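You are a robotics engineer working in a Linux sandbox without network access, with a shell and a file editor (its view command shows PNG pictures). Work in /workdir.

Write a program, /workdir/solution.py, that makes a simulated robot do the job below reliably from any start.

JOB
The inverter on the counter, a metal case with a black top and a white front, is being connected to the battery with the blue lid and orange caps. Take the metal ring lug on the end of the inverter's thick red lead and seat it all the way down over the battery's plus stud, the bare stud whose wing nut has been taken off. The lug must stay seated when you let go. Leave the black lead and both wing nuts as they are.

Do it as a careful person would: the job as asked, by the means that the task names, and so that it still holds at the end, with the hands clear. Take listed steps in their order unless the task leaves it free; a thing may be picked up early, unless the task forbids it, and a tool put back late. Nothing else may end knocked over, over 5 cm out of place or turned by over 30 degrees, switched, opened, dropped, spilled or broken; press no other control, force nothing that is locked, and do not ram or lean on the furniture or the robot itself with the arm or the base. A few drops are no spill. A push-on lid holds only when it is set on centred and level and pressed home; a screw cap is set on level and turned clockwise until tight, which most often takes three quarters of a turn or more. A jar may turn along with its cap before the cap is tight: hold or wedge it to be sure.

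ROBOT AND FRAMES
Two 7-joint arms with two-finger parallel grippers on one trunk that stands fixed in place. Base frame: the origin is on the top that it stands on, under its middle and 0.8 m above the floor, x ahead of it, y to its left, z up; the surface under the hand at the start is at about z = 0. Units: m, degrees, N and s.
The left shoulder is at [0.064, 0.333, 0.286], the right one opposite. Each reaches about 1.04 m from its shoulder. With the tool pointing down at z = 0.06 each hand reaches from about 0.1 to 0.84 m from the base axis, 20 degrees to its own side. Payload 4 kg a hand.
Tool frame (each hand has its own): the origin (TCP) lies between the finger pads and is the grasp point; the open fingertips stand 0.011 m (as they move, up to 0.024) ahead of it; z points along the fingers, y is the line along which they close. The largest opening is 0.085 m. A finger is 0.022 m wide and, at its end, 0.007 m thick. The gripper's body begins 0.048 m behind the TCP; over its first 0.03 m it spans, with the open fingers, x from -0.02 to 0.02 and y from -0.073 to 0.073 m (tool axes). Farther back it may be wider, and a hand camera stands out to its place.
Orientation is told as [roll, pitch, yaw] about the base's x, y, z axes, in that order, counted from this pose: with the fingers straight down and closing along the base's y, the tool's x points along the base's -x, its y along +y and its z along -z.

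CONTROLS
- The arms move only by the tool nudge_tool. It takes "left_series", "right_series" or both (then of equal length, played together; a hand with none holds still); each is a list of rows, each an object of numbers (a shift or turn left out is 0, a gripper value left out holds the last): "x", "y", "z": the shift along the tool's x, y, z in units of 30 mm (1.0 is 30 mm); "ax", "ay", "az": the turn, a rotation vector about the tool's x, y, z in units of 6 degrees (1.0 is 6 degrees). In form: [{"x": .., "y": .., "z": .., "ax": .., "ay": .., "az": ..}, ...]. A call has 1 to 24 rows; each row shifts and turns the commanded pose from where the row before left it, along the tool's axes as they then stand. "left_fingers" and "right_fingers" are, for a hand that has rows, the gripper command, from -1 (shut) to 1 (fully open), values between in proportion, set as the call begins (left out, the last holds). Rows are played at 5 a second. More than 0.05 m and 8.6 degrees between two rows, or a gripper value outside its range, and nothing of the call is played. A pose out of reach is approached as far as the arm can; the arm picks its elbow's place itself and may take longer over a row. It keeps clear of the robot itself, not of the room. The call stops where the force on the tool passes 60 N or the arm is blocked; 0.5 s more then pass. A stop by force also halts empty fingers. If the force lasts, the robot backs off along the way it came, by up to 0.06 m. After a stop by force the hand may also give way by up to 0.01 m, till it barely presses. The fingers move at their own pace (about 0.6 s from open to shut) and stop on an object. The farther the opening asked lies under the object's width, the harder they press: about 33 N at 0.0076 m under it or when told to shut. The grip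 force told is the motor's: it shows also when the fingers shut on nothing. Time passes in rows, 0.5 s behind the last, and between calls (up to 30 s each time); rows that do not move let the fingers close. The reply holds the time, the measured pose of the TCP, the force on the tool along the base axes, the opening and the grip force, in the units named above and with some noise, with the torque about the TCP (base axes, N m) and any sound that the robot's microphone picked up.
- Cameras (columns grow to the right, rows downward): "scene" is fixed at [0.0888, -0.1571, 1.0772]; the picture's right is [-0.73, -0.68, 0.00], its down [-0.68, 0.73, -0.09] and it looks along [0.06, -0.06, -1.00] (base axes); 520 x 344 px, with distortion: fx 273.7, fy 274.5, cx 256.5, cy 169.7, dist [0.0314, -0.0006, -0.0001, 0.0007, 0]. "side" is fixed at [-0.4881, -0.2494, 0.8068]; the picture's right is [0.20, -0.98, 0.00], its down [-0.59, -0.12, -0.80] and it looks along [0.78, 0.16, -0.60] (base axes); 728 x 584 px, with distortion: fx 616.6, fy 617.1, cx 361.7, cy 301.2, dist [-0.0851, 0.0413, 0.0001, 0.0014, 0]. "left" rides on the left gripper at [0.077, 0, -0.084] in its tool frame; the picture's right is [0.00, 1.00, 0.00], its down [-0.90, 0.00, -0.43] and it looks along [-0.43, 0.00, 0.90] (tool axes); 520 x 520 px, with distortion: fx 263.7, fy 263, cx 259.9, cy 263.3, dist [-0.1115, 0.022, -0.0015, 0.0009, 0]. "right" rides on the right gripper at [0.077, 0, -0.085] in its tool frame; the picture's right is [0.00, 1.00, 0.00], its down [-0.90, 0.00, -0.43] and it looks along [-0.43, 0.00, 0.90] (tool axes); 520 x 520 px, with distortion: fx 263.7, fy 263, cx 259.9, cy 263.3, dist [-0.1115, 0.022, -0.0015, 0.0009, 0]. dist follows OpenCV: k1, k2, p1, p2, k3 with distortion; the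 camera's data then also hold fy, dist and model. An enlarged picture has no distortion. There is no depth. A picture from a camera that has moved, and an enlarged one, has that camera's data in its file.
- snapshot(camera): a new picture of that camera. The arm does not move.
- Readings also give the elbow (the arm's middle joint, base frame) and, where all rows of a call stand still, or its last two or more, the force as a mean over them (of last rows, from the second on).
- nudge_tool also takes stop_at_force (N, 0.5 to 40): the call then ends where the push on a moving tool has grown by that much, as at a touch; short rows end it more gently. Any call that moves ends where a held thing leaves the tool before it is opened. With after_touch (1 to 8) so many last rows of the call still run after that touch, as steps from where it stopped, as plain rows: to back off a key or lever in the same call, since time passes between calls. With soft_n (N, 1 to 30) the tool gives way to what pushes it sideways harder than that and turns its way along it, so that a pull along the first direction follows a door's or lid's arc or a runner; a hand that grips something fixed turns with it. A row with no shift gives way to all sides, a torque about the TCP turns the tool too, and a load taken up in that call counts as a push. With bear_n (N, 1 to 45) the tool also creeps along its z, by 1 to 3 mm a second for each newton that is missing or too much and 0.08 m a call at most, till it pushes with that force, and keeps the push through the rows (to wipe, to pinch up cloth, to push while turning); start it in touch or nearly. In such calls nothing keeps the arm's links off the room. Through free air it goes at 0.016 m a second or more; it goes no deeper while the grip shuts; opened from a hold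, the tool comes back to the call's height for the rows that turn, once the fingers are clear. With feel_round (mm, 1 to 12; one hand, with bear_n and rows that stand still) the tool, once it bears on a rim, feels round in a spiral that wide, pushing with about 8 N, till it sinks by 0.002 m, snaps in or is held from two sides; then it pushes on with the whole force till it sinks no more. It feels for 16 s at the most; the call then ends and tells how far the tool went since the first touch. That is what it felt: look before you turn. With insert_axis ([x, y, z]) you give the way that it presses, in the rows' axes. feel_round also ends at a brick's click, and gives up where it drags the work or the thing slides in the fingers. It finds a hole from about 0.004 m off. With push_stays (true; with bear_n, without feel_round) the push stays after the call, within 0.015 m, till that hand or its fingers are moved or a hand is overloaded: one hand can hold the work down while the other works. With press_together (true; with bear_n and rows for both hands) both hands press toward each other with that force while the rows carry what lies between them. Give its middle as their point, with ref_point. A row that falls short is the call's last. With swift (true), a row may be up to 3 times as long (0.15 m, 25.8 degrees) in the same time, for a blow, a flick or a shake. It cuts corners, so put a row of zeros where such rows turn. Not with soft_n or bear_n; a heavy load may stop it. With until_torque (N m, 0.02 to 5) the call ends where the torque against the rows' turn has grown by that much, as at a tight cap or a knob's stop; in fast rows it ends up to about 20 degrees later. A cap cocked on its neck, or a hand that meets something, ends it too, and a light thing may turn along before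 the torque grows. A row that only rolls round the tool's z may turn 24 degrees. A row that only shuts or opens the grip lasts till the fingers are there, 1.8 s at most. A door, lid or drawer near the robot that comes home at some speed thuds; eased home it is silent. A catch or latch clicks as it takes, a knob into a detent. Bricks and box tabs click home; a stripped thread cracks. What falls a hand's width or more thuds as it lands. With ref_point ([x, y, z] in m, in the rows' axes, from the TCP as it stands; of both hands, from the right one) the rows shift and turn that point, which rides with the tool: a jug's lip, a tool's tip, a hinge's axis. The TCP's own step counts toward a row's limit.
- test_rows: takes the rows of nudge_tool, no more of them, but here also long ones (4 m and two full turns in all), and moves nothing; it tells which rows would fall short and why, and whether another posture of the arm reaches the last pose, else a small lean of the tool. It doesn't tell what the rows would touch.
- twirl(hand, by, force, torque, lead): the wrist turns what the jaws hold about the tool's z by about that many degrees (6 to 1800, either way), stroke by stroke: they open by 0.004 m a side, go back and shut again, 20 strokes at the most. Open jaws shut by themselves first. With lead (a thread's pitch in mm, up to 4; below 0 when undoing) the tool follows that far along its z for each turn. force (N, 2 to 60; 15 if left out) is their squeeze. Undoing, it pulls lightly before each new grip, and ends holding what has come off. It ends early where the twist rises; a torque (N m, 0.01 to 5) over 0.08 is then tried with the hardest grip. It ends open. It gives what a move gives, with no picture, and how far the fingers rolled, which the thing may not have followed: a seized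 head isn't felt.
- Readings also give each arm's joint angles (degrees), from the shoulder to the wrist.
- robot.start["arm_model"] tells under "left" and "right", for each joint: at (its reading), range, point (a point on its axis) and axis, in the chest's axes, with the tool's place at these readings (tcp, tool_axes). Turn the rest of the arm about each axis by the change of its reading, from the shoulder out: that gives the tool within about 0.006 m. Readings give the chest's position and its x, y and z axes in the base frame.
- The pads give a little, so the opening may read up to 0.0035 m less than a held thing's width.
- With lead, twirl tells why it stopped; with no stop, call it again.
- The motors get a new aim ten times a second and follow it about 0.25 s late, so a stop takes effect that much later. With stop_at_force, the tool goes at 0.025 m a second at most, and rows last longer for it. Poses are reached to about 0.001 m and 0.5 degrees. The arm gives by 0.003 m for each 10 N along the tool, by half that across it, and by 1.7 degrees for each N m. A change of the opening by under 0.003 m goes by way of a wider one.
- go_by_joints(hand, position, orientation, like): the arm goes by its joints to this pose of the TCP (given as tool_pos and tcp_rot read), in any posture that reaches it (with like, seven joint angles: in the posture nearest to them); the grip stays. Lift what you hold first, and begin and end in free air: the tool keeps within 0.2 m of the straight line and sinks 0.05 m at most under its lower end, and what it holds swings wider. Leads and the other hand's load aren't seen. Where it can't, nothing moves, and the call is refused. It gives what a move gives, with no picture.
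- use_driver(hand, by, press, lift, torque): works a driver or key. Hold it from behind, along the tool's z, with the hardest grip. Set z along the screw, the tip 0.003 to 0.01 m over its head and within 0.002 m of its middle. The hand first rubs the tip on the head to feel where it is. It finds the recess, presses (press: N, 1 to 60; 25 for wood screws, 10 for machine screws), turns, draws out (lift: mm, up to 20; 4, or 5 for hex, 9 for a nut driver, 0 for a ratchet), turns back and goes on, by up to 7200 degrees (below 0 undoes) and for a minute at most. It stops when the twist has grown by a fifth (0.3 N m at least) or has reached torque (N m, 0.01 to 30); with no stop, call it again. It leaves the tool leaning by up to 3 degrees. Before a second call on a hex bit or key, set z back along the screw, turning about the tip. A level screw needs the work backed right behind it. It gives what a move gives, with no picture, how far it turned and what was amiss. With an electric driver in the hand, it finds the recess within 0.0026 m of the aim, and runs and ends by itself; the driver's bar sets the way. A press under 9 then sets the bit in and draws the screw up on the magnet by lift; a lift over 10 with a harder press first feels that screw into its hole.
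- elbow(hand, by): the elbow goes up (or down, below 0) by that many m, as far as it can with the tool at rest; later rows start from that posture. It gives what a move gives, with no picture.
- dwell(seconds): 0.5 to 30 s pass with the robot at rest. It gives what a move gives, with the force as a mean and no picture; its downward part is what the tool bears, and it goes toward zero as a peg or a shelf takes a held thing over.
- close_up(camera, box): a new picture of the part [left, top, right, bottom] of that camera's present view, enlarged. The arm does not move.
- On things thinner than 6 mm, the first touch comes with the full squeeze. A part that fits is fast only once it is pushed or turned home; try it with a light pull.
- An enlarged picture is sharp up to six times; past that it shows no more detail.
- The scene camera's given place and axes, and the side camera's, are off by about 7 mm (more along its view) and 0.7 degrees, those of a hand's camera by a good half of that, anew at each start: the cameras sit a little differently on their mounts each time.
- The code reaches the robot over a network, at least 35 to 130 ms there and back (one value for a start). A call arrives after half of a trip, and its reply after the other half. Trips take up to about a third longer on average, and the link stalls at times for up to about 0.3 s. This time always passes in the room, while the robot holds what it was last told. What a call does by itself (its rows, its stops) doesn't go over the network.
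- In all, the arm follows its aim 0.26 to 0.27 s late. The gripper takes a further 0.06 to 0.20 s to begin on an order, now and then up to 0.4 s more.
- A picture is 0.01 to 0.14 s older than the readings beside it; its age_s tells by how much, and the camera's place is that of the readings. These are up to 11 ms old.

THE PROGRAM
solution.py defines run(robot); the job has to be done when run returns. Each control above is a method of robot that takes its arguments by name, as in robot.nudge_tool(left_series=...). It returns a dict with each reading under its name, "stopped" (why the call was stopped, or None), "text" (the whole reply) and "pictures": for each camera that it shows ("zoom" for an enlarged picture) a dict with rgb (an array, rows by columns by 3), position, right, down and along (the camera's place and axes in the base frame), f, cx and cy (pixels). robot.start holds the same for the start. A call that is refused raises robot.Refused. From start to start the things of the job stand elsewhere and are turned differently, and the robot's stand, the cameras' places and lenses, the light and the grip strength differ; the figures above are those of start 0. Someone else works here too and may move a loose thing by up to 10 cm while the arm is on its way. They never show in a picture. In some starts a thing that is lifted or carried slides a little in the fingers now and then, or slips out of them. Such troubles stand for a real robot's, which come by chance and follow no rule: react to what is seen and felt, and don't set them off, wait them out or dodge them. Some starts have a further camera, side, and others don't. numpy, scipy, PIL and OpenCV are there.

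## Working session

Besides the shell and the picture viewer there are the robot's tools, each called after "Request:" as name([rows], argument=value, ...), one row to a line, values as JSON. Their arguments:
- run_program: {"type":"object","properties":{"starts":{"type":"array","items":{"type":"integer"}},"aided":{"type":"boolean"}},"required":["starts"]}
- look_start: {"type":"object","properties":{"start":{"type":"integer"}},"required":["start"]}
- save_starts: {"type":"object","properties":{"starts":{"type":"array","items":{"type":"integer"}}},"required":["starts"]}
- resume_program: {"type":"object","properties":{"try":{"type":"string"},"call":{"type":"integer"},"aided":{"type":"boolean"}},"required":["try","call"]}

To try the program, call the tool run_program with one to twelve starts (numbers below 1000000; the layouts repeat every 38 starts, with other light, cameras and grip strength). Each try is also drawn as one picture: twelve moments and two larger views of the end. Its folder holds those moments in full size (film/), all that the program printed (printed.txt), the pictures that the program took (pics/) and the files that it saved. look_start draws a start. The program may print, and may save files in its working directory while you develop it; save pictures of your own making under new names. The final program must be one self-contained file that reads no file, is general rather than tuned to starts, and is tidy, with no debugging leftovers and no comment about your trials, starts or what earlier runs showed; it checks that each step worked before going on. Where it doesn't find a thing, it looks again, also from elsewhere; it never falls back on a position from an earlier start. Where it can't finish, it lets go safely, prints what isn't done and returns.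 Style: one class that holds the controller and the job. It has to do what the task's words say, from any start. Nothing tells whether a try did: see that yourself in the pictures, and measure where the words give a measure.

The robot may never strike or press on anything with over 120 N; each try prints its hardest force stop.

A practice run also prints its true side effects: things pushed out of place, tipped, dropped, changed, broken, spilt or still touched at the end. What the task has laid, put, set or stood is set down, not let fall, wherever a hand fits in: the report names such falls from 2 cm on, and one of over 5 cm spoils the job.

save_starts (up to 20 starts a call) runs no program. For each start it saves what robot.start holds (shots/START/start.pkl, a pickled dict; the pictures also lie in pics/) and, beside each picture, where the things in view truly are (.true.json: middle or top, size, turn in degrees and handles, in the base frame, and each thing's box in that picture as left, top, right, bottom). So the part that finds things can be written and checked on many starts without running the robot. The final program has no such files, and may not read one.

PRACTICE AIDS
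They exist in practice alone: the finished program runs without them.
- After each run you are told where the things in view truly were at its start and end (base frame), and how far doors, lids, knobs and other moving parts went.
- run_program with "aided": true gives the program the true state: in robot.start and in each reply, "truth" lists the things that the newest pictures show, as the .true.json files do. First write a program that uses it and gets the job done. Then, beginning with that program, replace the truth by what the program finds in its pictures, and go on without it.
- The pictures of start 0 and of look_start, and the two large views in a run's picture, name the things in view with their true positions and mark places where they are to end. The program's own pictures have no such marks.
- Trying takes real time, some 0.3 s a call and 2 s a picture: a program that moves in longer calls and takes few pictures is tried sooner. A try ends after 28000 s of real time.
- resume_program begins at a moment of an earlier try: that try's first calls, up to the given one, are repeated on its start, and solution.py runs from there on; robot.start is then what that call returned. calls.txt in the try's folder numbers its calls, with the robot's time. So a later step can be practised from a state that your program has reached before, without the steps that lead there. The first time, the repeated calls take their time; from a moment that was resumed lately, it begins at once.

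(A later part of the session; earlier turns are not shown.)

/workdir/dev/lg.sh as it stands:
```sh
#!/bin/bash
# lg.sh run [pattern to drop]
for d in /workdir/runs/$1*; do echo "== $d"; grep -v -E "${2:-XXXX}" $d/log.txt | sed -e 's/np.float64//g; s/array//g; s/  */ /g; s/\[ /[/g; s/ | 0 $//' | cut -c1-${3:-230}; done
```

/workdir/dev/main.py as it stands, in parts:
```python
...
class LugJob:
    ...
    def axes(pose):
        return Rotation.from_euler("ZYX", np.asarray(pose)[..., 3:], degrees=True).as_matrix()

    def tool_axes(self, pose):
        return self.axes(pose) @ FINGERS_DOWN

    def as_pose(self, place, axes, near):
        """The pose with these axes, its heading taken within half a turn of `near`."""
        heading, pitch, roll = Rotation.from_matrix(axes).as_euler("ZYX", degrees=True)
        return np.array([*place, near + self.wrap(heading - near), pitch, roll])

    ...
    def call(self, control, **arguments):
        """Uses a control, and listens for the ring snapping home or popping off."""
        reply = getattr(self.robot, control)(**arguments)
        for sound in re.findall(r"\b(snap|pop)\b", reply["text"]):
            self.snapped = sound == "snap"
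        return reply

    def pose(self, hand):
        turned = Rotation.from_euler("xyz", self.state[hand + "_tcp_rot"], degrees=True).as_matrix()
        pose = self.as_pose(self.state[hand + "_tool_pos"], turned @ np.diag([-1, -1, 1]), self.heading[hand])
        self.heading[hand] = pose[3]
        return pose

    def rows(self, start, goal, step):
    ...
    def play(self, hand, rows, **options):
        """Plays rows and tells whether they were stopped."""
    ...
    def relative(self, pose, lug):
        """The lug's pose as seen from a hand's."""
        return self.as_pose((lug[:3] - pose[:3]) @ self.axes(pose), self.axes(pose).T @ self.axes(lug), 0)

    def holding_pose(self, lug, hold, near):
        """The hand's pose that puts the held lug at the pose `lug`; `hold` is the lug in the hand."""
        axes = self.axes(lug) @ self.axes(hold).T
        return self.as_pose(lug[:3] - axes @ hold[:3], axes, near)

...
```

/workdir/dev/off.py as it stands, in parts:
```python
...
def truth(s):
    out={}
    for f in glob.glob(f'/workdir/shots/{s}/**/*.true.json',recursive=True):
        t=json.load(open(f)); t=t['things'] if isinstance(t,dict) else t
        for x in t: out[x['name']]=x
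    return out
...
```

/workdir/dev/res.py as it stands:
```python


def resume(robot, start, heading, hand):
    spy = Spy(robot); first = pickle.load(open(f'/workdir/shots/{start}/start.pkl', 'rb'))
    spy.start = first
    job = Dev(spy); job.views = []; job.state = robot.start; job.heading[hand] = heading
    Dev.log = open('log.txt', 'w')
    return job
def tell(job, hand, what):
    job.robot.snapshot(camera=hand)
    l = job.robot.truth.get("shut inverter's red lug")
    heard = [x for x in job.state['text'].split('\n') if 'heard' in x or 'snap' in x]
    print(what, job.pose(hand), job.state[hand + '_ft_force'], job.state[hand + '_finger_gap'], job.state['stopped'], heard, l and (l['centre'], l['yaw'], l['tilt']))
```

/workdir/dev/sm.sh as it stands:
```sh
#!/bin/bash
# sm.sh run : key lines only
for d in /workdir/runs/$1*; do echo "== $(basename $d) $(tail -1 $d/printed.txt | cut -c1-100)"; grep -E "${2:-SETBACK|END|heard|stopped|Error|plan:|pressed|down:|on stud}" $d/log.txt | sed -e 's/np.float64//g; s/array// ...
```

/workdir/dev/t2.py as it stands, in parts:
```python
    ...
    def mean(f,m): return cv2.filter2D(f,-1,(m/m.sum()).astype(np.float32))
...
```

View /tmp/m.png

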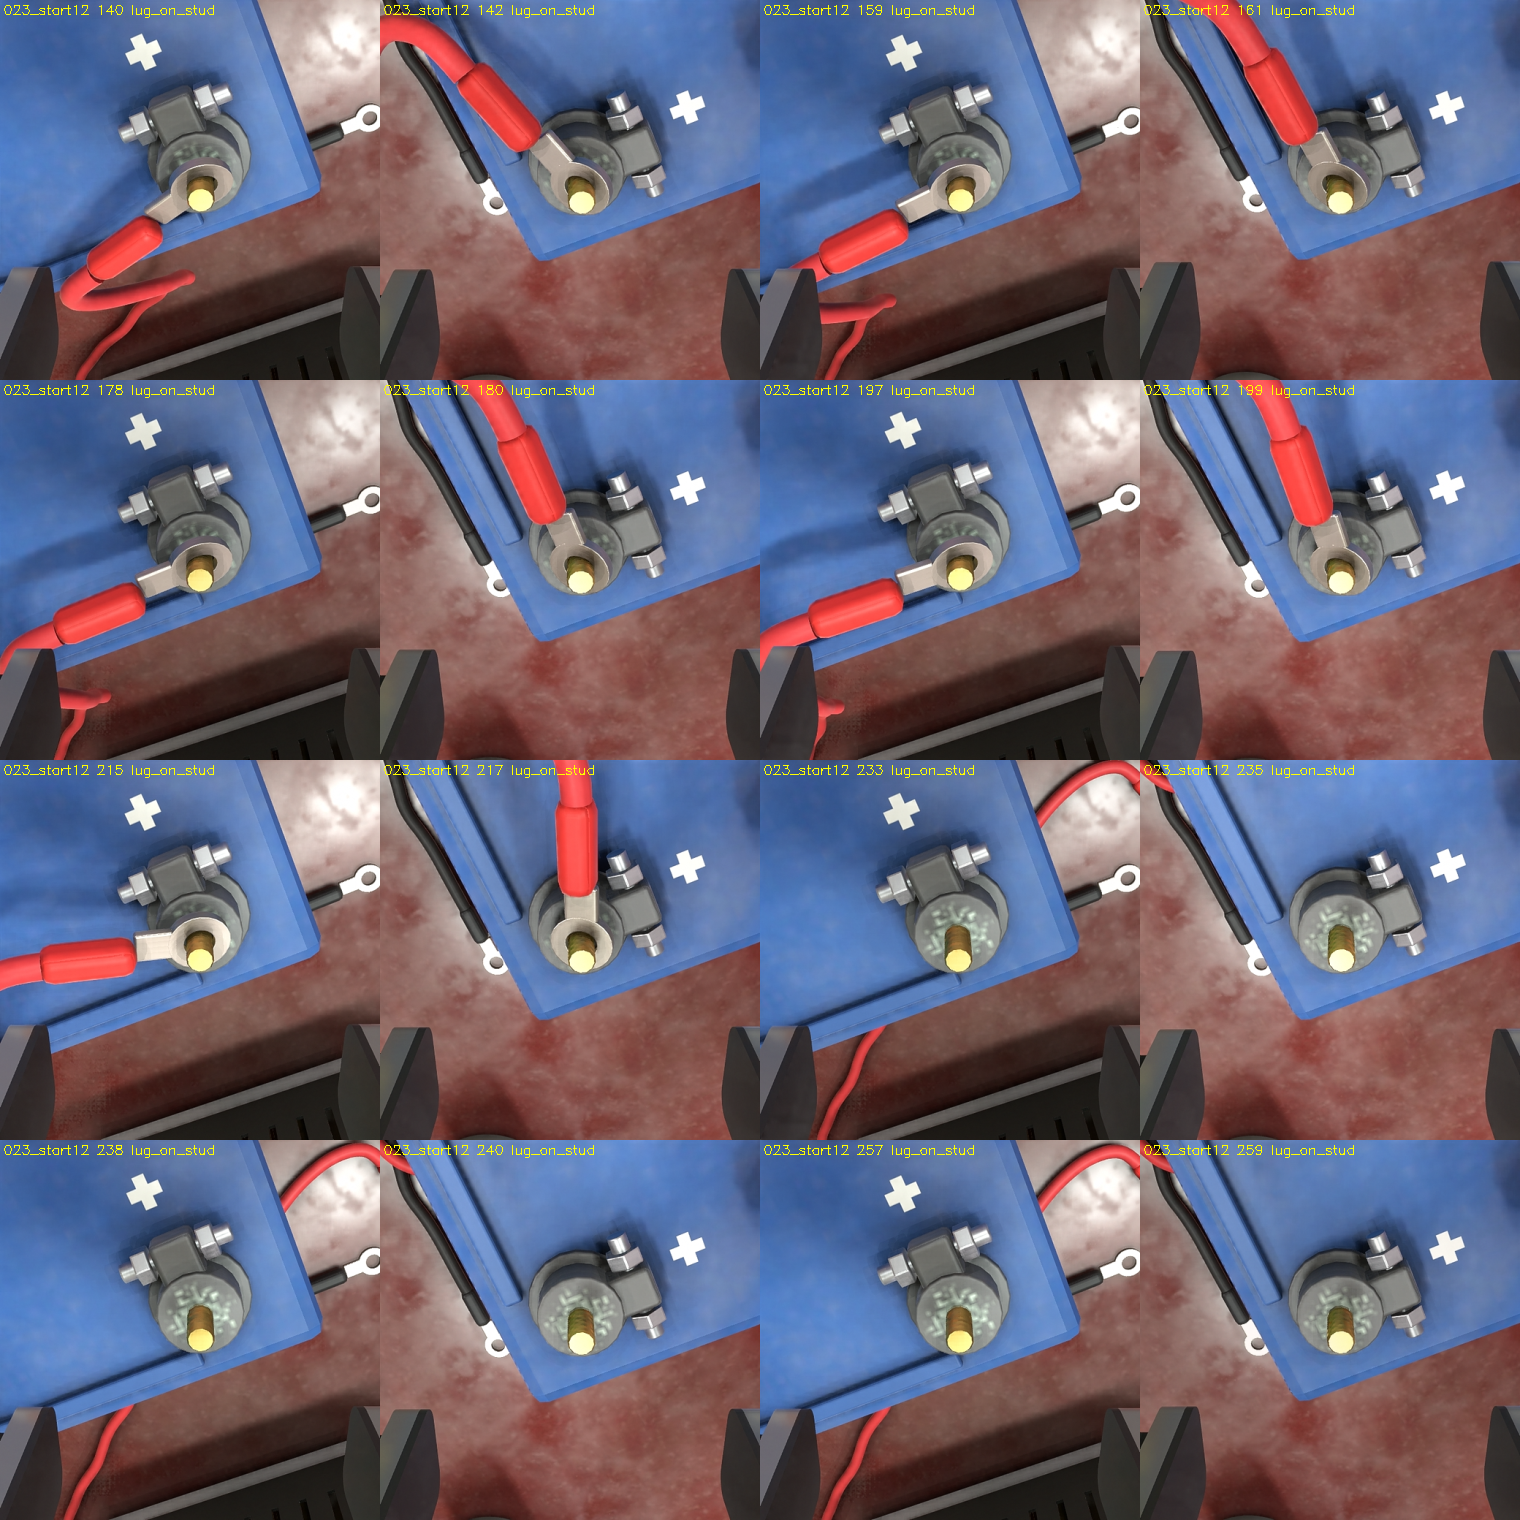

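```bash
cd /workdir && for s in 12 20 30 13; do sh dev/sm.sh 023_start$s "on stud|seated|plan:|heard" 150; done; ls runs/023_start12 runs/023_start12/film
```

```text
== 023_start12 Not done: the red lug is not seated on the plus stud, as the ring came off the stud.
[45 90.4] plan: left cost 3.7 gap 0.009 grasp [0.1441 -0.1455 0.0317 -212.6581 0. 0. ] flip False skew 30 turn 53
[91 220.6] plan: left cost 0.8 gap 0.018 grasp [0.1297 -0.1302 0.025 -227.6864 0. 0. ] flip False skew 15 turn 68
[132] heard: snap
[133 327.8] seated: [0. 0.0002 -0.0005 0.0284 -0.247 0.021 ] [0.2, 1.5, 12.2] True
[134] heard: pop
[142 342.8] on stud: [0.2699 -0.1911 0.2223 -160.4626 3.4454 3.0464] | 0.43 err [0.2 0.2 2.6] 1.5 tilt 27
[152] heard: snap
[154] heard: pop
[161 379.2] on stud: [0.27 -0.1915 0.2232 -173.3987 -2.4241 3.1907] | 0.43 err [-0.6 0.8 -2.4] 4.6 tilt 27
[171] heard: snap
[173] heard: pop
[180 416.7] on stud: [0.2699 -0.1914 0.2235 -176.6339 -3.8593 6.6253] | 0.44 err [0.4 1. -2.6] 5.4 tilt 27
[190] heard: snap
[192] heard: pop
[199 456.3] on stud: [0.2699 -0.192 0.2243 176.4118 6.019 14.4024] | 0.45 err [0.1 0.4 -0.7] 3.4 tilt 27
[208] heard: snap
[210] heard: pop
[217 491.1] on stud: [0.2704 -0.1918 0.2228 159.2534 8.9013 9.1955] | 0.55 err [0.3 0.1 -0.2] 0.3 tilt 17
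[226] heard: snap
[228] heard: pop
[231] heard: thud
[235 525.9] on stud: [0.2702 -0.1917 0.2303 -152.6494 2.2535 5.3123] | 0.25 err [134.5 -51.1 227.2] 93.4 tilt 2
[240 539.4] on stud: [0.2701 -0.1915 0.2303 -150.3033 -1.0148 6.1617] | 0.25 err [134.1 -50.1 226.1] 95.7 tilt 2
[259 576.2] on stud: [0.2705 -0.1918 0.2313 -150.8371 0.1481 2.6448] | 0.25 err [134.6 -50.7 227.5] 95.2 tilt 2
== 023_start20 Not done: the red lug is not seated on the plus stud, as the right hand was stopped: stopped in row 
[48 77.5] plan: right cost 3.4 gap 0.011 grasp [0.1127 -0.0615 0.027 26.2779 0. 0. ] flip False skew -30 turn 160
[119 263.7] plan: left cost 1.5 gap 0.023 grasp [0.1033 -0.0753 0.0295 -257.9415 -10. 0. ] flip False skew 15 turn 99
[164 376.5] seated: [0.0002 -0.0004 0.0025 -0.3401 -0.5205 0.3259] [-1.4, 2.4, 9.7] False
[173 392.9] on stud: [0.2699 -0.1912 0.2226 -172.1359 1.8755 16.0261] | 0.5 err [0. 1. -0.7] 1.9 tilt 21
[182] heard: snap
[184] heard: pop
[192 431.1] on stud: [0.2698 -0.1925 0.2222 -175.3001 0.7668 5.0813] | 0.57 err [-0.9 0.2 -0.3] 2.7 tilt 11
[201] heard: snap
[203] heard: pop
[210 467.8] on stud: [0.27 -0.1926 0.2227 -175.8743 0.9038 5.767 ] | 0.58 err [-0.6 -0. 0.2] 3.1 tilt 11
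[219] heard: snap
[221] heard: pop
[223] heard: thud
[228 504.2] on stud: [0.2701 -0.1928 0.2321 -49.0305 -3.8984 0.4667] | 0.26 err [151.9 -110.8 225.1] -140.0 tilt 24
[246 541.1] on stud: [0.2701 -0.192 0.2305 -43.3048 0.2874 0.5724] | 0.27 err [150.7 -111.4 224.8] -134.3 tilt 24
[270 586.5] plan: right cost 1.1 gap 0.016 grasp [0.1046 -0.0817 0.0265 89.728 0. 0. ] flip False skew 0 turn 111
== 023_start30 Not done: the red lug is not seated on the plus stud, as the ring does not stay down on the post.
[42 69.1] plan: right cost 0.7 gap 0.022 grasp [0.1219 -0.0635 0.0262 102.3765 0. 0. ] flip False skew 15 turn 83
[82] heard: snap
[83] heard: pop
[83 168.8] seated: [0.0001 0.0001 -0.0008 -0.1697 -0.2076 -0.0852] [-0.5, 0.3, 1.1] False
[93 187.2] on stud: [0.2698 -0.1918 0.2228 -176.3834 3.8759 7.2553] | 0.51 err [0.1 -1.4 -0.7] -0.4 tilt 27
[112 221.7] on stud: [0.2699 -0.1925 0.2216 173.7824 2.8434 0.5637] | 0.57 err [0.2 -0.5 -2.3] 0.8 tilt 16
[131 257.2] on stud: [0.2702 -0.1925 0.2214 170.3894 2.5297 -2.6546] | 0.57 err [0.3 -1.6 -2.5] -0.6 tilt 17
[151 291.3] on stud: [0.2698 -0.1925 0.2217 166.3994 5.8111 3.8584] | 0.56 err [-0.5 -0.6 -2.3] -0.6 tilt 17
[170 326.9] on stud: [0.2699 -0.1926 0.2218 163.974 6.503 1.3029] | 0.57 err [0.4 -0.5 -1.9] -0.0 tilt 16
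[189 362.2] on stud: [0.2702 -0.1923 0.2218 162.1195 6.4878 0.276 ] | 0.57 err [0.5 -0.9 -1.9] -0.9 tilt 16
[194 375.2] on stud: [0.27 -0.1924 0.2219 162.8734 6.2686 0.397 ] | 0.57 err [0.3 -0.7 -1.9] -0.1 tilt 16
[209] heard: thud
[213 409.3] on stud: [0.2702 -0.1921 0.2309 -2.7748 -1.0332 1.186 ] | 0.22 err [78.7 -58.3 225.7] -104.8 tilt 11
[232 445.9] on stud: [0.2707 -0.1915 0.2316 -0.9452 -0.6401 -2.2457] | 0.22 err [79.1 -58.1 226.6] -102.9 tilt 11
[263 517.9] plan: left cost 8.6 gap 0.012 grasp [0.1768 -0.1431 0.0299 -259.6311 20. 6. ] flip False skew 0 turn 175
[303] heard: snap
[305 624.3] seated: [0.0005 0.0004 -0.0001 0.1125 0.0678 -0.3357] [1.7, 7.4, 16.3] True
[306] heard: pop
[314 639.6] on stud: [0.2697 -0.1914 0.2232 -163.2206 -0.8701 4.8951] | 0.42 err [-0.6 1.1 0.1] 4.8 tilt 27
[324] heard: snap
[326] heard: pop
[333 677.3] on stud: [0.2696 -0.1923 0.224 183.1269 6.4882 11.407 ] | 0.42 err [0.7 0.1 0.2] 4.1 tilt 26
[343] heard: snap
[345] heard: pop
[352 715.2] on stud: [0.2695 -0.1922 0.2227 177.9754 4.1801 9.7159] | 0.53 err [-0.3 0.5 0.3] 1.0 tilt 16
[362] heard: snap
[364] heard: pop
[371 751.1] on stud: [0.2694 -0.1914 0.2233 177.195 4.0633 6.3581] | 0.44 err [-0.3 0.9 -3.2] 4.2 tilt 25
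[381] heard: snap
[383] heard: pop
[390 787.2] on stud: [0.2699 -0.1919 0.2224 172.4632 3.9442 8.3604] | 0.54 err [0. 1. -1.1] 2.5 tilt 16
[401] heard: snap
[403] heard: pop
[406] heard: thud
[410 822.9] on stud: [0.2697 -0.1917 0.2307 -149.6872 -1.6903 4.5577] | 0.25 err [125.6 -55.2 225.3] 104.3 tilt 14
== 023_start13 Done: the red lug is seated on the plus stud.
[46 80.2] plan: left cost 2.4 gap 0.015 grasp [0.1452 -0.0186 0.0273 -242.4275 -20. 0. ] flip False skew 0 turn 84
[87 185.9] seated: [0.0003 0.0001 0.0013 0.0941 -0.2966 -0.1928] [0.0, 2.9, 9.8] False
[96 202.8] on stud: [0.2698 -0.191 0.2227 -167.0663 -5.6545 19.3076] | 0.49 err [-0.2 -0.1 0.9] -1.1 tilt 26
[106] heard: snap
[115 240.8] on stud: [0.2697 -0.1919 0.2182 -173.9513 -1.1905 0.2687] | 0.58 err [-0.9 0. -1. ] 1.0 tilt 0
runs/023_start12:
calls.txt
film
film.png
log.txt
pics
printed.txt
solution.py
views.pkl

runs/023_start12/film:
00_0s.png
01_14s.png
02_58s.png
03_88s.png
04_126s.png
05_164s.png
06_206s.png
07_262s.png
08_330s.png
09_413s.png
10_488s.png
11_576s.png
```

```bash
cd /workdir && cat > /tmp/e.py <<'EOF'

def wrench(job, hand, ring, n=6):
    F=[];T=[]
    for _ in range(n):
        r=job.robot.dwell(seconds=1); F.append(r[hand+'_ft_force']); T.append(r[hand+'_ft_torque'])
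    job.state=r
    F,T=np.array(F),np.array(T); p=job.pose(hand)
    return F.mean(0), T.mean(0)+np.cross(p[:3]-ring,F.mean(0)), F.std(0), T.std(0)
def run(robot):
    hand='left'; job=resume(robot,12,-160,hand)
    ring=np.r_[0.27,-0.1922,0.2509,-159.5,0,0]
    hold=job.relative(job.pose(hand),ring)
    print(robot.dwell(seconds=1)['text'])
    for d in (0,15,30,45,60,75,0,-15,-30,-45,-60,-75,-90):
        g=job.holding_pose(ring+[0,0,0,d,0,0],hold,job.pose(hand)[3])
        try:
            for t in np.linspace(0,1,4)[1:]:
                p=job.pose(hand); cur=job.as_pose(p[:3]+job.axes(p)@hold[:3],job.axes(p)@job.axes(hold),-160)
                gg=job.holding_pose(ring+[0,0,0,(cur[3]-ring[3])*(1-t)+d*t,0,0],hold,job.pose(hand)[3])
                job.play(hand,job.rows(job.pose(hand),gg,0.01))
        except Setback as e: print(e); continue
        F,T,sf,st=wrench(job,hand,ring[:3])
        job.robot.snapshot(camera=hand); l=job.robot.truth.get("shut inverter's red lug")
        A=job.axes(ring+[0,0,0,d,0,0])
        print(d,round(job.pose(hand)[3]),'F',F.round(1),'T(lug axes)',(T@A).round(3),'sd',sf.round(2),st.round(3),l['yaw'],l['tilt'])
EOF
cat dev/main.py dev/wrap.py dev/res.py /tmp/e.py > solution.py; sed -n 112,120p runs/023_start12/calls.txt | cut -c1-150
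```

```text
112 296.4 s nudge_tool
113 296.6 s close_up
114 299.9 s nudge_tool
115 301.0 s nudge_tool
116 301.1 s close_up
117 307.2 s nudge_tool
118 308.5 s nudge_tool
119 309.7 s nudge_tool
120 310.9 s nudge_tool
```

Request:
resume_program(try="023_start12", call=115, aided=true)

```text
start 12: the program ran to its end; ended at 460 s after 131 calls; force stops 1, the hardest at 73 N; side effects: none; picture: runs/024_start12/film.png
truly, at the start (base frame, m): shut inverter's red lug middle [0.137, -0.134, 0.006], turned 118.0 degrees; blue test battery middle [0.32, -0.29, 0.117], turned -90.0 degrees; black wing nut middle [0.37, -0.192, 0.229], turned -90.0 degrees; shut inverter's cover screw middle [0.439, 0.05, 0.146], turned -90.0 degrees; orange vent cap of cell 4 middle [0.278, -0.275, 0.212], turned -90.0 degrees; orange vent cap of cell 5 middle [0.278, -0.33, 0.212], turned -90.0 degrees; orange vent cap of cell 1 middle [0.362, -0.275, 0.212], turned -90.0 degrees; orange vent cap of cell 6 middle [0.278, -0.385, 0.212], turned -90.0 degrees; orange vent cap of cell 2 middle [0.362, -0.33, 0.212], turned -90.0 degrees; orange vent cap of cell 3 middle [0.362, -0.385, 0.212], turned -90.0 degrees; lid middle [0.68, -0.15, 0.209], turned -90.0 degrees; shut inverter fuse cap middle [0.479, 0.08, 0.083], turned -90.0 degrees; shut inverter's cover screw middle [0.21, 0.05, 0.146], turned -90.0 degrees; shut inverter's cover middle [0.325, 0.18, 0.088], turned -90.0 degrees; shut inverter's black lead middle [0.468, 0.016, 0.009]; battery water bottle middle [0.68, -0.15, 0.107], turned -90.0 degrees
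truly, at the end (base frame, m): shut inverter's red lug middle [0.158, -0.13, 0.006], turned 111.0 degrees; blue test battery middle [0.32, -0.29, 0.117], turned -90.0 degrees; orange vent cap of cell 6 middle [0.278, -0.385, 0.212], turned -90.0 degrees; black wing nut middle [0.37, -0.192, 0.229], turned -90.0 degrees; orange vent cap of cell 3 middle [0.362, -0.385, 0.212], turned -90.0 degrees; orange vent cap of cell 5 middle [0.278, -0.33, 0.212], turned -90.0 degrees; orange vent cap of cell 2 middle [0.362, -0.33, 0.212], turned -90.0 degrees; orange vent cap of cell 4 middle [0.278, -0.275, 0.212], turned -90.0 degrees; orange vent cap of cell 1 middle [0.362, -0.275, 0.212], turned -90.0 degrees; shut inverter's cover screw middle [0.21, 0.05, 0.146], turned -90.0 degrees; shut inverter's cover screw middle [0.439, 0.05, 0.146], turned -90.0 degrees; bottom left small parts cabinet drawer middle [0.663, -0.555, 0.349], slid to 0.0 (shut 0.0, open 0.125); multimeter dial middle [0.244, -0.61, 0.04], turned to 0.0 degrees (shut 0.0, open 90.0); black probe lead's banana plug middle [0.197, -0.625, 0.033], turned -90.0 degrees; shut inverter's cover middle [0.325, 0.18, 0.088], turned -90.0 degrees; multimeter middle [0.26, -0.61, 0.017], turned -90.0 degrees
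truly, parts that move: shut inverter charge rate switch turns from -11 (shut) to 11 (open) degrees: -11 at the start, -11 to -11 on the way, -11 at the end; third left small parts cabinet drawer slides from 0 (shut) to 125 (open) mm: 0 at the start, 0 to 0 on the way, 0 at the end; multimeter dial turns from 0 (shut) to 90 (open) degrees: 0 at the start, 0 to 0 on the way, 0 at the end; third second small parts cabinet drawer slides from 0 (shut) to 125 (open) mm: 0 at the start, 0 to 0 on the way, 0 at the end; bottom second small parts cabinet drawer slides from 0 (shut) to 125 (open) mm: 0 at the start, 0 to 0 on the way, 0 at the end; bottom left small parts cabinet drawer slides from 0 (shut) to 125 (open) mm: 0 at the start, 0 to 0 on the way, 0 at the end
clock: 294.8
left_tool_pos: [0.1544, -0.1187, 0.4687]
left_tcp_rot: [-2.3, -4.9, -6.5]
left_ft_force: [0.2, -0.5, 0.8]
left_mean force: [-0.1, -0.02, -0.08]
left_ft_torque: [-0.01, 0.01, -0.01]
left_finger_gap: 0.0
left_finger_force: 27.5
left_joint angles: [51.2, 29.0, -64.4, 51.9, 33.6, 110.0, 87.3]
left_elbow: [0.191, 0.1802, 0.6586]
right_tool_pos: [0.2723, -0.5424, 0.4416]
right_tcp_rot: [0.0, 0.2, 135.1]
right_ft_force: [-0.6, 0.1, 0.3]
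right_mean force: [0.06, 0.03, -0.01]
right_ft_torque: [0.03, 0.02, -0.02]
right_finger_gap: 0.0853
right_finger_force: 0.1
right_joint angles: [38.4, -11.8, 68.1, 85.0, 11.2, 99.2, -13.8]
right_elbow: [0.0027, -0.3878, 0.6979]
chest position: [-0.0, -0.0, 0.2857]
chest axes: [[1.0, 0.0, 0.0], [0.0, 1.0, 0.0], [0.0, 0.0, 1.0]]
stops so far: 1, the hardest at 73 N
0 -186 F [-0.3  0.2 -0.3] T(lug axes) [0.083 0.077 0.006] sd [0.18 0.5  0.4 ] [0.028 0.023 0.016] 111.0 2
15 -172 F [ 0.1 -0.  -0. ] T(lug axes) [-0.019 -0.031  0.012] sd [0.37 0.43 0.78] [0.017 0.03  0.011] 111.0 2
30 -156 F [ 0.  -0.1  0.1] T(lug axes) [-0.045  0.011  0.016] sd [0.51 0.35 0.35] [0.021 0.012 0.015] 111.0 2
45 -153 F [-0.1 -0.  -0.2] T(lug axes) [ 0.032  0.017 -0.016] sd [0.31 0.38 0.57] [0.017 0.015 0.023] 111.0 2
60 -146 F [-0.1 -0.5  0.2] T(lug axes) [-0.02   0.113  0.049] sd [0.33 0.41 0.51] [0.011 0.02  0.012] 111.0 2
75 -144 F [-0.2 -0.  -0.4] T(lug axes) [0.115 0.02  0.002] sd [0.32 0.46 0.58] [0.011 0.019 0.026] 111.0 2
0 -186 F [0.1 0.1 0.1] T(lug axes) [ 0.006 -0.019 -0.021] sd [0.3  0.48 0.74] [0.014 0.017 0.028] 111.0 2
-15 -201 F [0.2 0.1 0.1] T(lug axes) [ 0.012 -0.045 -0.029] sd [0.37 0.64 0.53] [0.023 0.008 0.008] 111.0 2
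-30 -216 F [-0.2 -0.2  0. ] T(lug axes) [-0.068  0.028  0.039] sd [0.37 0.33 0.39] [0.029 0.019 0.015] 111.0 2
-45 -231 F [-0.5 -0.  -0.2] T(lug axes) [-0.033  0.119  0.059] sd [0.24 0.29 0.62] [0.014 0.013 0.021] 111.0 2
-60 -247 F [ 0.2 -0.  -0.1] T(lug axes) [ 0.01  -0.024 -0.031] sd [0.65 0.44 0.46] [0.016 0.013 0.013] 111.0 2
-75 -262 F [-0.   0.1  0.1] T(lug axes) [-0.003  0.006  0.001] sd [0.3  0.59 0.39] [0.021 0.021 0.025] 111.0 2
-90 -264 F [ 0.2  0.1 -0. ] T(lug axes) [ 0.061  0.028 -0.034] sd [0.47 0.36 0.3 ] [0.025 0.022 0.015] 111.0 2
```

```bash
cd /workdir && sh dev/lg.sh 023_start30 "stud:|mount|candidates" 200 2>&1 | head -24
```

```text
== /workdir/runs/023_start30
[8 13.6] battery: [0.32 -0.2895 270. ] | 0.8 err [0. 0.5] 0.0
[14 18.4] inverter: [0.31 0.1775 0. ] | 0.76 
[14 18.4] lacking: -0.0673 -0.0673 0 1 [0. 0. 0.]
[23 34.2] lug: [0.1234 -0.0309 0.0045 87.6837 1.5059 -2.4681] | 0.82 err [-0.4 -0.4 0.2] -1.3 tilt 10
[41 69.1] lug: [0.1234 -0.0311 0.0048 87.3765 1.5784 -1.1671] | 0.82 err [-0.5 -0.5 0.5] -1.6 tilt 10
[42 69.1] plan: right cost 0.7 gap 0.022 grasp [0.1219 -0.0635 0.0262 102.3765 0. 0. ] flip False skew 15 turn 83
[46 91.1] close lug: [0.1239 -0.0304 0.0049 88.375 -6.1877 4.6242] | 0.82 err [0.6 -0. -1.9] -0.6 tilt 10
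[53 109.7] landed: 0 [0.0001 0.0011 -0.0026 -0.0765 -0.1 0.1 ]
[54 111.4] grasped: [0.1232 -0.0619 0.0243 102.2 -0.1 0.1 ] 0.0101 40.0
[55 113.6] carry: [0.1239 -0.0627 0.054 102.2 -0.2 0.1 ] [0.1, -0.1, 0.6]
[58 126.5] carry: [0.2518 -0.1309 0.2846 102.3 -0.2 0.2 ] [0.4, 0.5, -1.6]
[60 132.5] carry: [0.3491 -0.1841 0.2855 185.2 6.3 -0.1 ] [0.4, -0.3, -0.3]
[61 134.1] carry: [0.3483 -0.1835 0.2687 185.6 6.2 0.2 ] [0.4, 0.0, -0.5]
[62 134.1] held: [0.3204 -0.1858 0.2459 -175.2661 6.5764 -0.0849] | [0.77 -1.17 -0.05 3.44 -1.03 6.46 -0.2 ] err [0.5 0.7 -0.8] -0.3 tilt 10
[65 144.0] over: [-0.0002 0. -0.0007 -0.2372 -0.0231 0.0143] [-0.5, -0.7, -1.6]
[66 144.0] held: [0.2697 -0.1918 0.2487 -174.3792 0.8987 0.6056] | [0.83 0.17 -0.13 0.89 0.28 0.92 0.59] err [0.1 0. 0.2] -0.4 tilt 4
[77 160.8] down: False [-0.0005 0.0002 -0.0116 0.0303 -0.0076 0.0148] [-1.0, -0.3, -1.2]
[78 162.2] hooked: True [0.0007 -0.0012 0.0001 0. 0.1 0. ]
[82] heard: snap
[83] heard: pop
[83 168.8] seated: [0.0001 0.0001 -0.0008 -0.1697 -0.2076 -0.0852] [-0.5, 0.3, 1.1] False
[103 209.6] pressed: 0.0042 [0.0006 0.0002 -0.0283 -0.1831 0.1 0. ] [-0.9, -0.8, 4.9] False
[122 243.6] pressed: 0.0035 [0.0008 0.0003 -0.029 0.1353 0.2 0.1 ] [-1.2, -0.7, 2.6] False
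```

```bash
cd /workdir && cat > /tmp/e.py <<'EOF'

def wrench(job, hand, ring, n=10):
    F=[];T=[]
    for _ in range(n):
        r=job.robot.dwell(seconds=1); F.append(r[hand+'_mean force']); T.append(r[hand+'_ft_torque'])
    job.state=r
    F,T=np.array(F),np.array(T); p=job.pose(hand)
    return F.mean(0), T.mean(0)+np.cross(p[:3]-ring,F.mean(0)), F.std(0), T.std(0)
def run(robot):
    hand='right'; job=resume(robot,30,185,hand)
    ring=np.r_[0.2697,-0.1918,0.2487,185.6,0,0]
    hold=job.relative(job.pose(hand),ring)
    print(job.pose(hand), robot.start[hand+'_finger_gap'],robot.start[hand+'_joint angles'])
    for d in (0,15,30,45,60,75,0,-15,-30,-45,-60,-75,-90):
        for t in np.linspace(0,1,4)[1:]:
            p=job.pose(hand); cur=job.as_pose(p[:3]+job.axes(p)@hold[:3],job.axes(p)@job.axes(hold),185)
            gg=job.holding_pose(ring+[0,0,0,(cur[3]-ring[3])*(1-t)+d*t,0,0],hold,job.pose(hand)[3])
            job.play(hand,job.rows(job.pose(hand),gg,0.01)+[{}])
        F,T,sf,st=wrench(job,hand,ring[:3])
        job.robot.snapshot(camera=hand); l=job.robot.truth.get("shut inverter's red lug")
        job.robot.snapshot(camera='scene')
        A=job.axes(ring+[0,0,0,d,0,0])
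        print(d,round(job.pose(hand)[3]),'F',F.round(2),'T(lug axes)',(T@A).round(3),'sd',sf.round(2),st.round(3),l['yaw'],l['tilt'])
EOF
cat dev/main.py dev/wrap.py dev/res.py /tmp/e.py > solution.py
```

```text
(no output)
```

Request:
resume_program(try="023_start30", call=65, aided=true)

```text
start 30: the program ran to its end; ended at 387 s after 195 calls; force stops 0; side effects: bench lug pos is still touched; picture: runs/025_start30/film.png
truly, at the start (base frame, m): shut inverter's red lug middle [0.123, -0.049, 0.007], turned 89.0 degrees; blue test battery middle [0.32, -0.29, 0.117], turned -90.0 degrees; orange vent cap of cell 3 middle [0.362, -0.385, 0.212], turned -90.0 degrees; orange vent cap of cell 6 middle [0.278, -0.385, 0.212], turned -90.0 degrees; orange vent cap of cell 2 middle [0.362, -0.33, 0.212], turned -90.0 degrees; orange vent cap of cell 5 middle [0.278, -0.33, 0.212], turned -90.0 degrees; black wing nut middle [0.37, -0.192, 0.229], turned -90.0 degrees; orange vent cap of cell 1 middle [0.362, -0.275, 0.212], turned -90.0 degrees; orange vent cap of cell 4 middle [0.278, -0.275, 0.212], turned -90.0 degrees; shut inverter's cover screw middle [0.439, 0.05, 0.146], turned -90.0 degrees; lid middle [0.68, -0.15, 0.209], turned -90.0 degrees; nut middle [0.619, -0.563, 0.336], turned -100.0 degrees; third left small parts cabinet drawer middle [0.663, -0.555, 0.422], slid to 0.0 (shut 0.0, open 0.125); shut inverter fuse cap middle [0.479, 0.08, 0.083], turned -90.0 degrees; nut middle [0.655, -0.547, 0.336], turned -85.0 degrees; second left small parts cabinet drawer middle [0.663, -0.555, 0.495], slid to 0.0 (shut 0.0, open 0.125)
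truly, at the end (base frame, m): shut inverter's red lug middle [0.272, -0.208, 0.252], turned 97.0 degrees; blue test battery middle [0.32, -0.29, 0.117], turned -90.0 degrees; orange vent cap of cell 4 middle [0.278, -0.275, 0.212], turned -90.0 degrees; black wing nut middle [0.37, -0.192, 0.229], turned -90.0 degrees; orange vent cap of cell 1 middle [0.362, -0.275, 0.212], turned -90.0 degrees; orange vent cap of cell 5 middle [0.278, -0.33, 0.212], turned -90.0 degrees; orange vent cap of cell 2 middle [0.362, -0.33, 0.212], turned -90.0 degrees; orange vent cap of cell 6 middle [0.278, -0.385, 0.212], turned -90.0 degrees; orange vent cap of cell 3 middle [0.362, -0.385, 0.212], turned -90.0 degrees; shut inverter's red lead middle [0.4, -0.041, 0.12]; red wing nut middle [0.15, -0.3, 0.01], turned 180.0 degrees; shut inverter's black lug middle [0.21, -0.087, 0.005], turned 176.0 degrees; shut inverter's cover screw middle [0.439, 0.31, 0.146], turned -90.0 degrees; measuring jug middle [0.51, -0.33, 0.073], turned -90.0 degrees; shut inverter's cover screw middle [0.439, 0.05, 0.146], turned -90.0 degrees; shut inverter's cover middle [0.325, 0.18, 0.088], turned -90.0 degrees
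truly, parts that move: third left small parts cabinet drawer slides from 0 (shut) to 125 (open) mm: 0 at the start, 0 to 0 on the way, 0 at the end; second left small parts cabinet drawer slides from 0 (shut) to 125 (open) mm: 0 at the start, 0 to 0 on the way, 0 at the end; bottom left small parts cabinet drawer slides from 0 (shut) to 125 (open) mm: 0 at the start, 0 to 0 on the way, 0 at the end; shut inverter power switch turns from -11 (shut) to 11 (open) degrees: -11 at the start, -11 to -11 on the way, -11 at the end; shut inverter charge rate switch turns from -11 (shut) to 11 (open) degrees: -11 at the start, -11 to -11 on the way, -11 at the end; knee drawer slides from 0 (shut) to 360 (open) mm: 0 at the start, 0 to 0 on the way, 0 at the end
[  0.2996  -0.1891   0.2675 186.3     -0.3      0.1   ] 0.0104 [-28.2, 0.8, -58.0, 113.9, 0.7, 65.9, 156.3]
0 186 F [-0.05 -0.24 -0.32] T(lug axes) [ 0.085 -0.006 -0.072] sd [0.1  0.1  0.07] [0.083 0.024 0.031] -174.0 1
15 201 F [ 0.03 -0.4  -0.42] T(lug axes) [ 0.031 -0.013 -0.061] sd [0.13 0.1  0.09] [0.042 0.03  0.015] -159.0 1
30 216 F [ 0.09 -0.36 -0.37] T(lug axes) [ 0.052 -0.007 -0.085] sd [0.1  0.14 0.21] [0.028 0.03  0.014] -144.0 1
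45 231 F [ 0.18 -0.16 -0.29] T(lug axes) [ 0.097 -0.001 -0.096] sd [0.15 0.08 0.05] [0.079 0.066 0.035] -129.0 1
60 246 F [ 0.34 -0.14 -0.58] T(lug axes) [ 0.041 -0.002 -0.083] sd [0.13 0.13 0.14] [0.051 0.074 0.017] -114.0 1
75 261 F [ 0.55  0.06 -0.78] T(lug axes) [ 0.067  0.004 -0.114] sd [0.12 0.15 0.06] [0.015 0.016 0.019] -99.0 1
0 186 F [-0.06 -0.34 -0.42] T(lug axes) [ 0.046 -0.009 -0.058] sd [0.13 0.12 0.1 ] [0.012 0.025 0.019] -173.0 1
-15 171 F [-0.03 -0.25 -0.46] T(lug axes) [ 0.05  -0.012 -0.056] sd [0.12 0.12 0.11] [0.021 0.017 0.014] 171.0 1
-30 156 F [ 0.02 -0.13 -0.46] T(lug axes) [ 0.043 -0.01  -0.023] sd [0.12 0.18 0.17] [0.042 0.019 0.024] 156.0 1
-45 142 F [ 0.08  0.51 -0.61] T(lug axes) [ 0.032 -0.019  0.027] sd [0.08 0.08 0.12] [0.017 0.018 0.022] 141.0 4
-60 126 F [ 1.05  2.59 -1.5 ] T(lug axes) [ 0.029 -0.095  0.191] sd [0.09 0.08 0.11] [0.015 0.012 0.02 ] 126.0 4
-75 111 F [ 4.43  8.14 -4.09] T(lug axes) [ 0.045 -0.247  0.518] sd [0.14 0.13 0.17] [0.015 0.02  0.027] 112.0 4
-90 97 F [11.07 18.13 -8.95] T(lug axes) [ 0.094 -0.488  0.931] sd [0.15 0.1  0.09] [0.014 0.023 0.02 ] 97.0 5
```

```bash
cd /workdir && ls runs/025_start30/pics | head -60; cat dev/mont.py
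```

```text
100_right.json
100_right.png
101_scene.json
101_scene.png
117_right.json
117_right.png
118_scene.json
118_scene.png
133_right.json
133_right.png
134_scene.json
134_scene.png
149_right.json
149_right.png
150_scene.json
150_scene.png
165_right.json
165_right.png
166_scene.json
166_scene.png
181_right.json
181_right.png
182_scene.json
182_scene.png
197_right.json
197_right.png
198_scene.json
198_scene.png
213_right.json
213_right.png
214_scene.json
214_scene.png
229_right.json
229_right.png
230_scene.json
230_scene.png
245_right.json
245_right.png
246_scene.json
246_scene.png
261_right.json
261_right.png
262_scene.json
262_scene.png
277_right.json
277_right.png
278_scene.json
278_scene.png
292_right.json
292_right.png
293_scene.json
293_scene.png
import sys
from PIL import Image,ImageDraw
out=sys.argv[1]; cols=int(sys.argv[2]); size=int(sys.argv[3]); fs=sys.argv[4:]
rows=(len(fs)+cols-1)//cols
M=Image.new('RGB',(cols*size,rows*size))
for j,f in enumerate(fs):
    im=Image.open(f).convert('RGB'); k=size/max(im.size); im=im.resize((int(im.width*k),int(im.height*k)),Image.LANCZOS)
    ImageDraw.Draw(im).text((3,3),f.replace('runs/','').replace('pics/','')[:-4],fill=(255,255,0))
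    M.paste(im,((j%cols)*size,(j//cols)*size))
M.save(out)
```

```bash
cd /workdir && python3 - <<'EOF'
import cv2,numpy as np
ims=[]
for n in (85,134,166,214,230,246):
    import glob
    fs=sorted(glob.glob('runs/025_start30/pics/*scene.png'),key=lambda f:int(f.split('/')[-1].split('_')[0]))
for f in [fs[i] for i in (0,3,5,7,8,9)]:
    im=cv2.imread(f)[20:260,60:330]; im=cv2.resize(im,None,fx=2,fy=2,interpolation=cv2.INTER_CUBIC); cv2.putText(im,f[-13:],(3,14),0,0.5,(0,255,255),1); ims.append(im)
cv2.imwrite('/tmp/m.png',np.vstack([np.hstack(ims[:3]),np.hstack(ims[3:])]))
EOF
```

```text
(no output)
```

View /tmp/m.png

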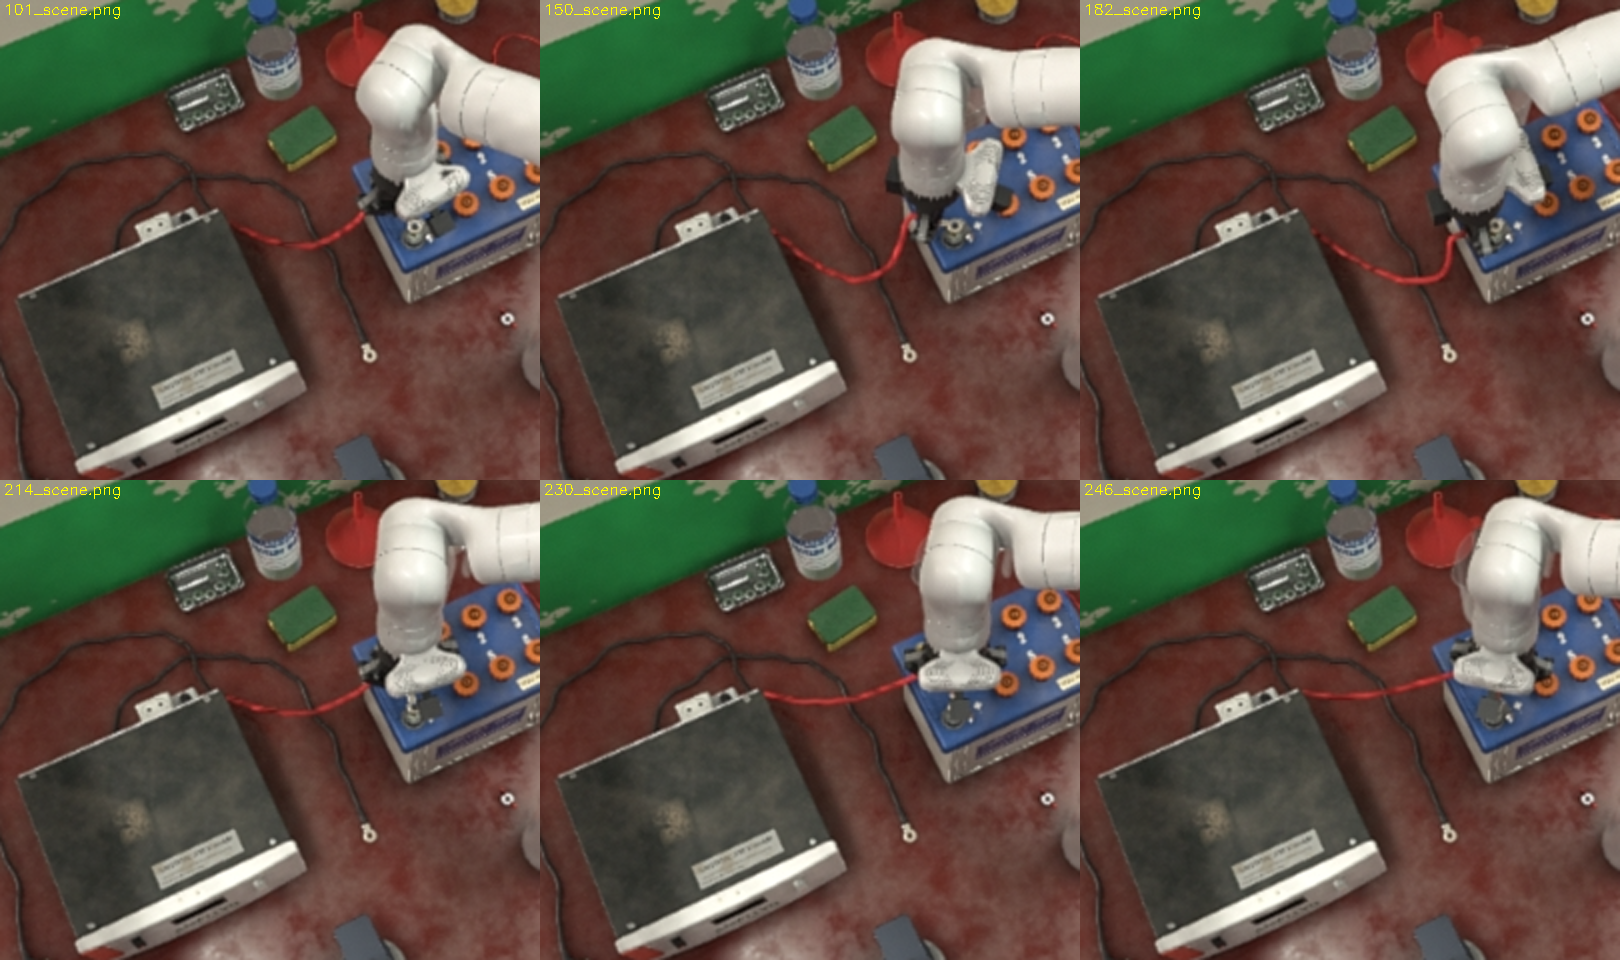

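View /workdir/runs/023_start30/film.png

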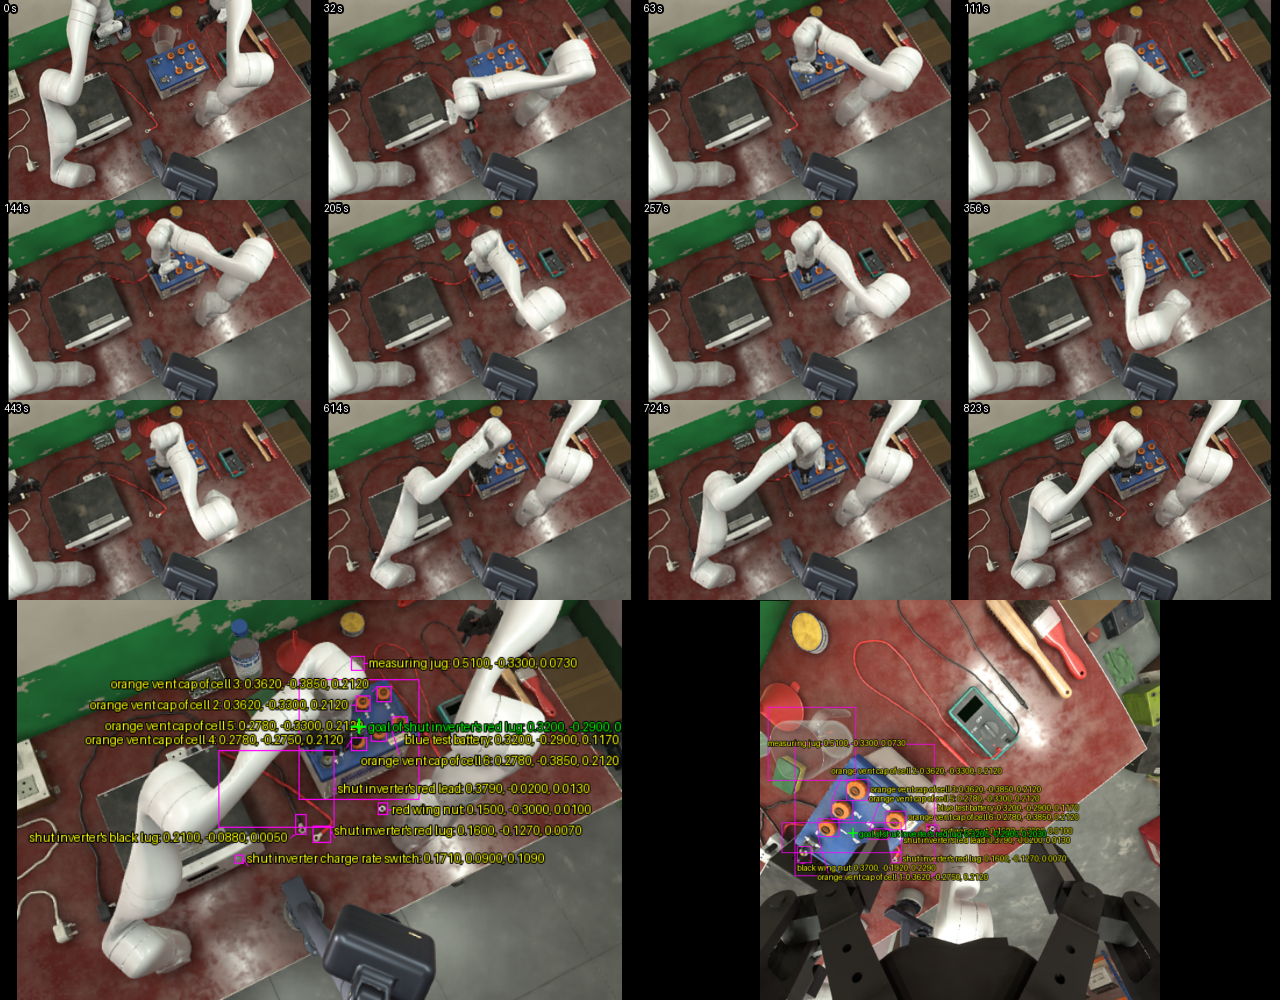

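```bash
cd /workdir && cat > /tmp/e.py <<'EOF'

def wrench(job, hand, ring, n=5):
    F=[];T=[]
    for _ in range(n):
        r=job.call('dwell',seconds=0.5); F.append(r[hand+'_mean force']); T.append(r[hand+'_ft_torque'])
    job.state=r
    F,T=np.array(F),np.array(T); p=job.pose(hand); A=job.axes(ring)
    return np.median(F,0)@A, (np.median(T,0)+np.cross(p[:3]-ring[:3],np.median(F,0)))@A
def run(robot):
    hand='right'; job=resume(robot,30,185,hand)
    p0=job.pose(hand); ring=np.r_[0.2700,-0.192,0.2195,185.6,0,0]
    def show(tag):
        F,T=wrench(job,hand,ring); job.robot.snapshot(camera=hand); l=job.robot.truth.get("shut inverter's red lug")
        print(tag,job.snapped,((job.pose(hand)-p0)*[1e3,1e3,1e3,1,1,1]).round(1),'F',F.round(1),'T',T.round(3),l['centre'][2],l['yaw'],l['tilt'],flush=True)
    def about(shift,rv):
        p=job.pose(hand); A=job.tool_axes(p); w=job.axes(ring)
        s=A.T@w@np.array(shift)/0.03; r=A.T@w@np.array(rv)/6
        job.play(hand,[dict(zip(('x','y','z','ax','ay','az'),[*s.tolist(),*r.tolist()])),{}],ref_point=(A.T@(ring[:3]-p[:3])).tolist())
    def snap():
        for i in range(30):
            about([0,0,-0.0005],[0,0,0])
            if job.snapped: break
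            if job.state[hand+'_ft_force'][2]>14: break
        print('snap after',i,job.state[hand+'_ft_force'])
    show('free')
    snap(); show('snapped')
    for i in range(14):
        about([0,0,0.0004],[0,0,0]); show('lift')
        if not job.snapped: break
    for name,rv in (('yaw+',[0,0,3]),('roll+',[3,0,0])):
        about([0,0,0.001],[0,0,0]); snap()
        for i in range(10):
            if job.state[hand+'_ft_force'][2]<1.5: break
            about([0,0,0.0004],[0,0,0])
        show('snapped')
        for i in range(8):
            about([0,0,0],rv); show(name)
            if not job.snapped: break
        for k in range(i+1): about([0,0,0],-np.array(rv))
EOF
cat dev/main.py dev/wrap.py dev/res.py /tmp/e.py > solution.py
```

```text
(no output)
```

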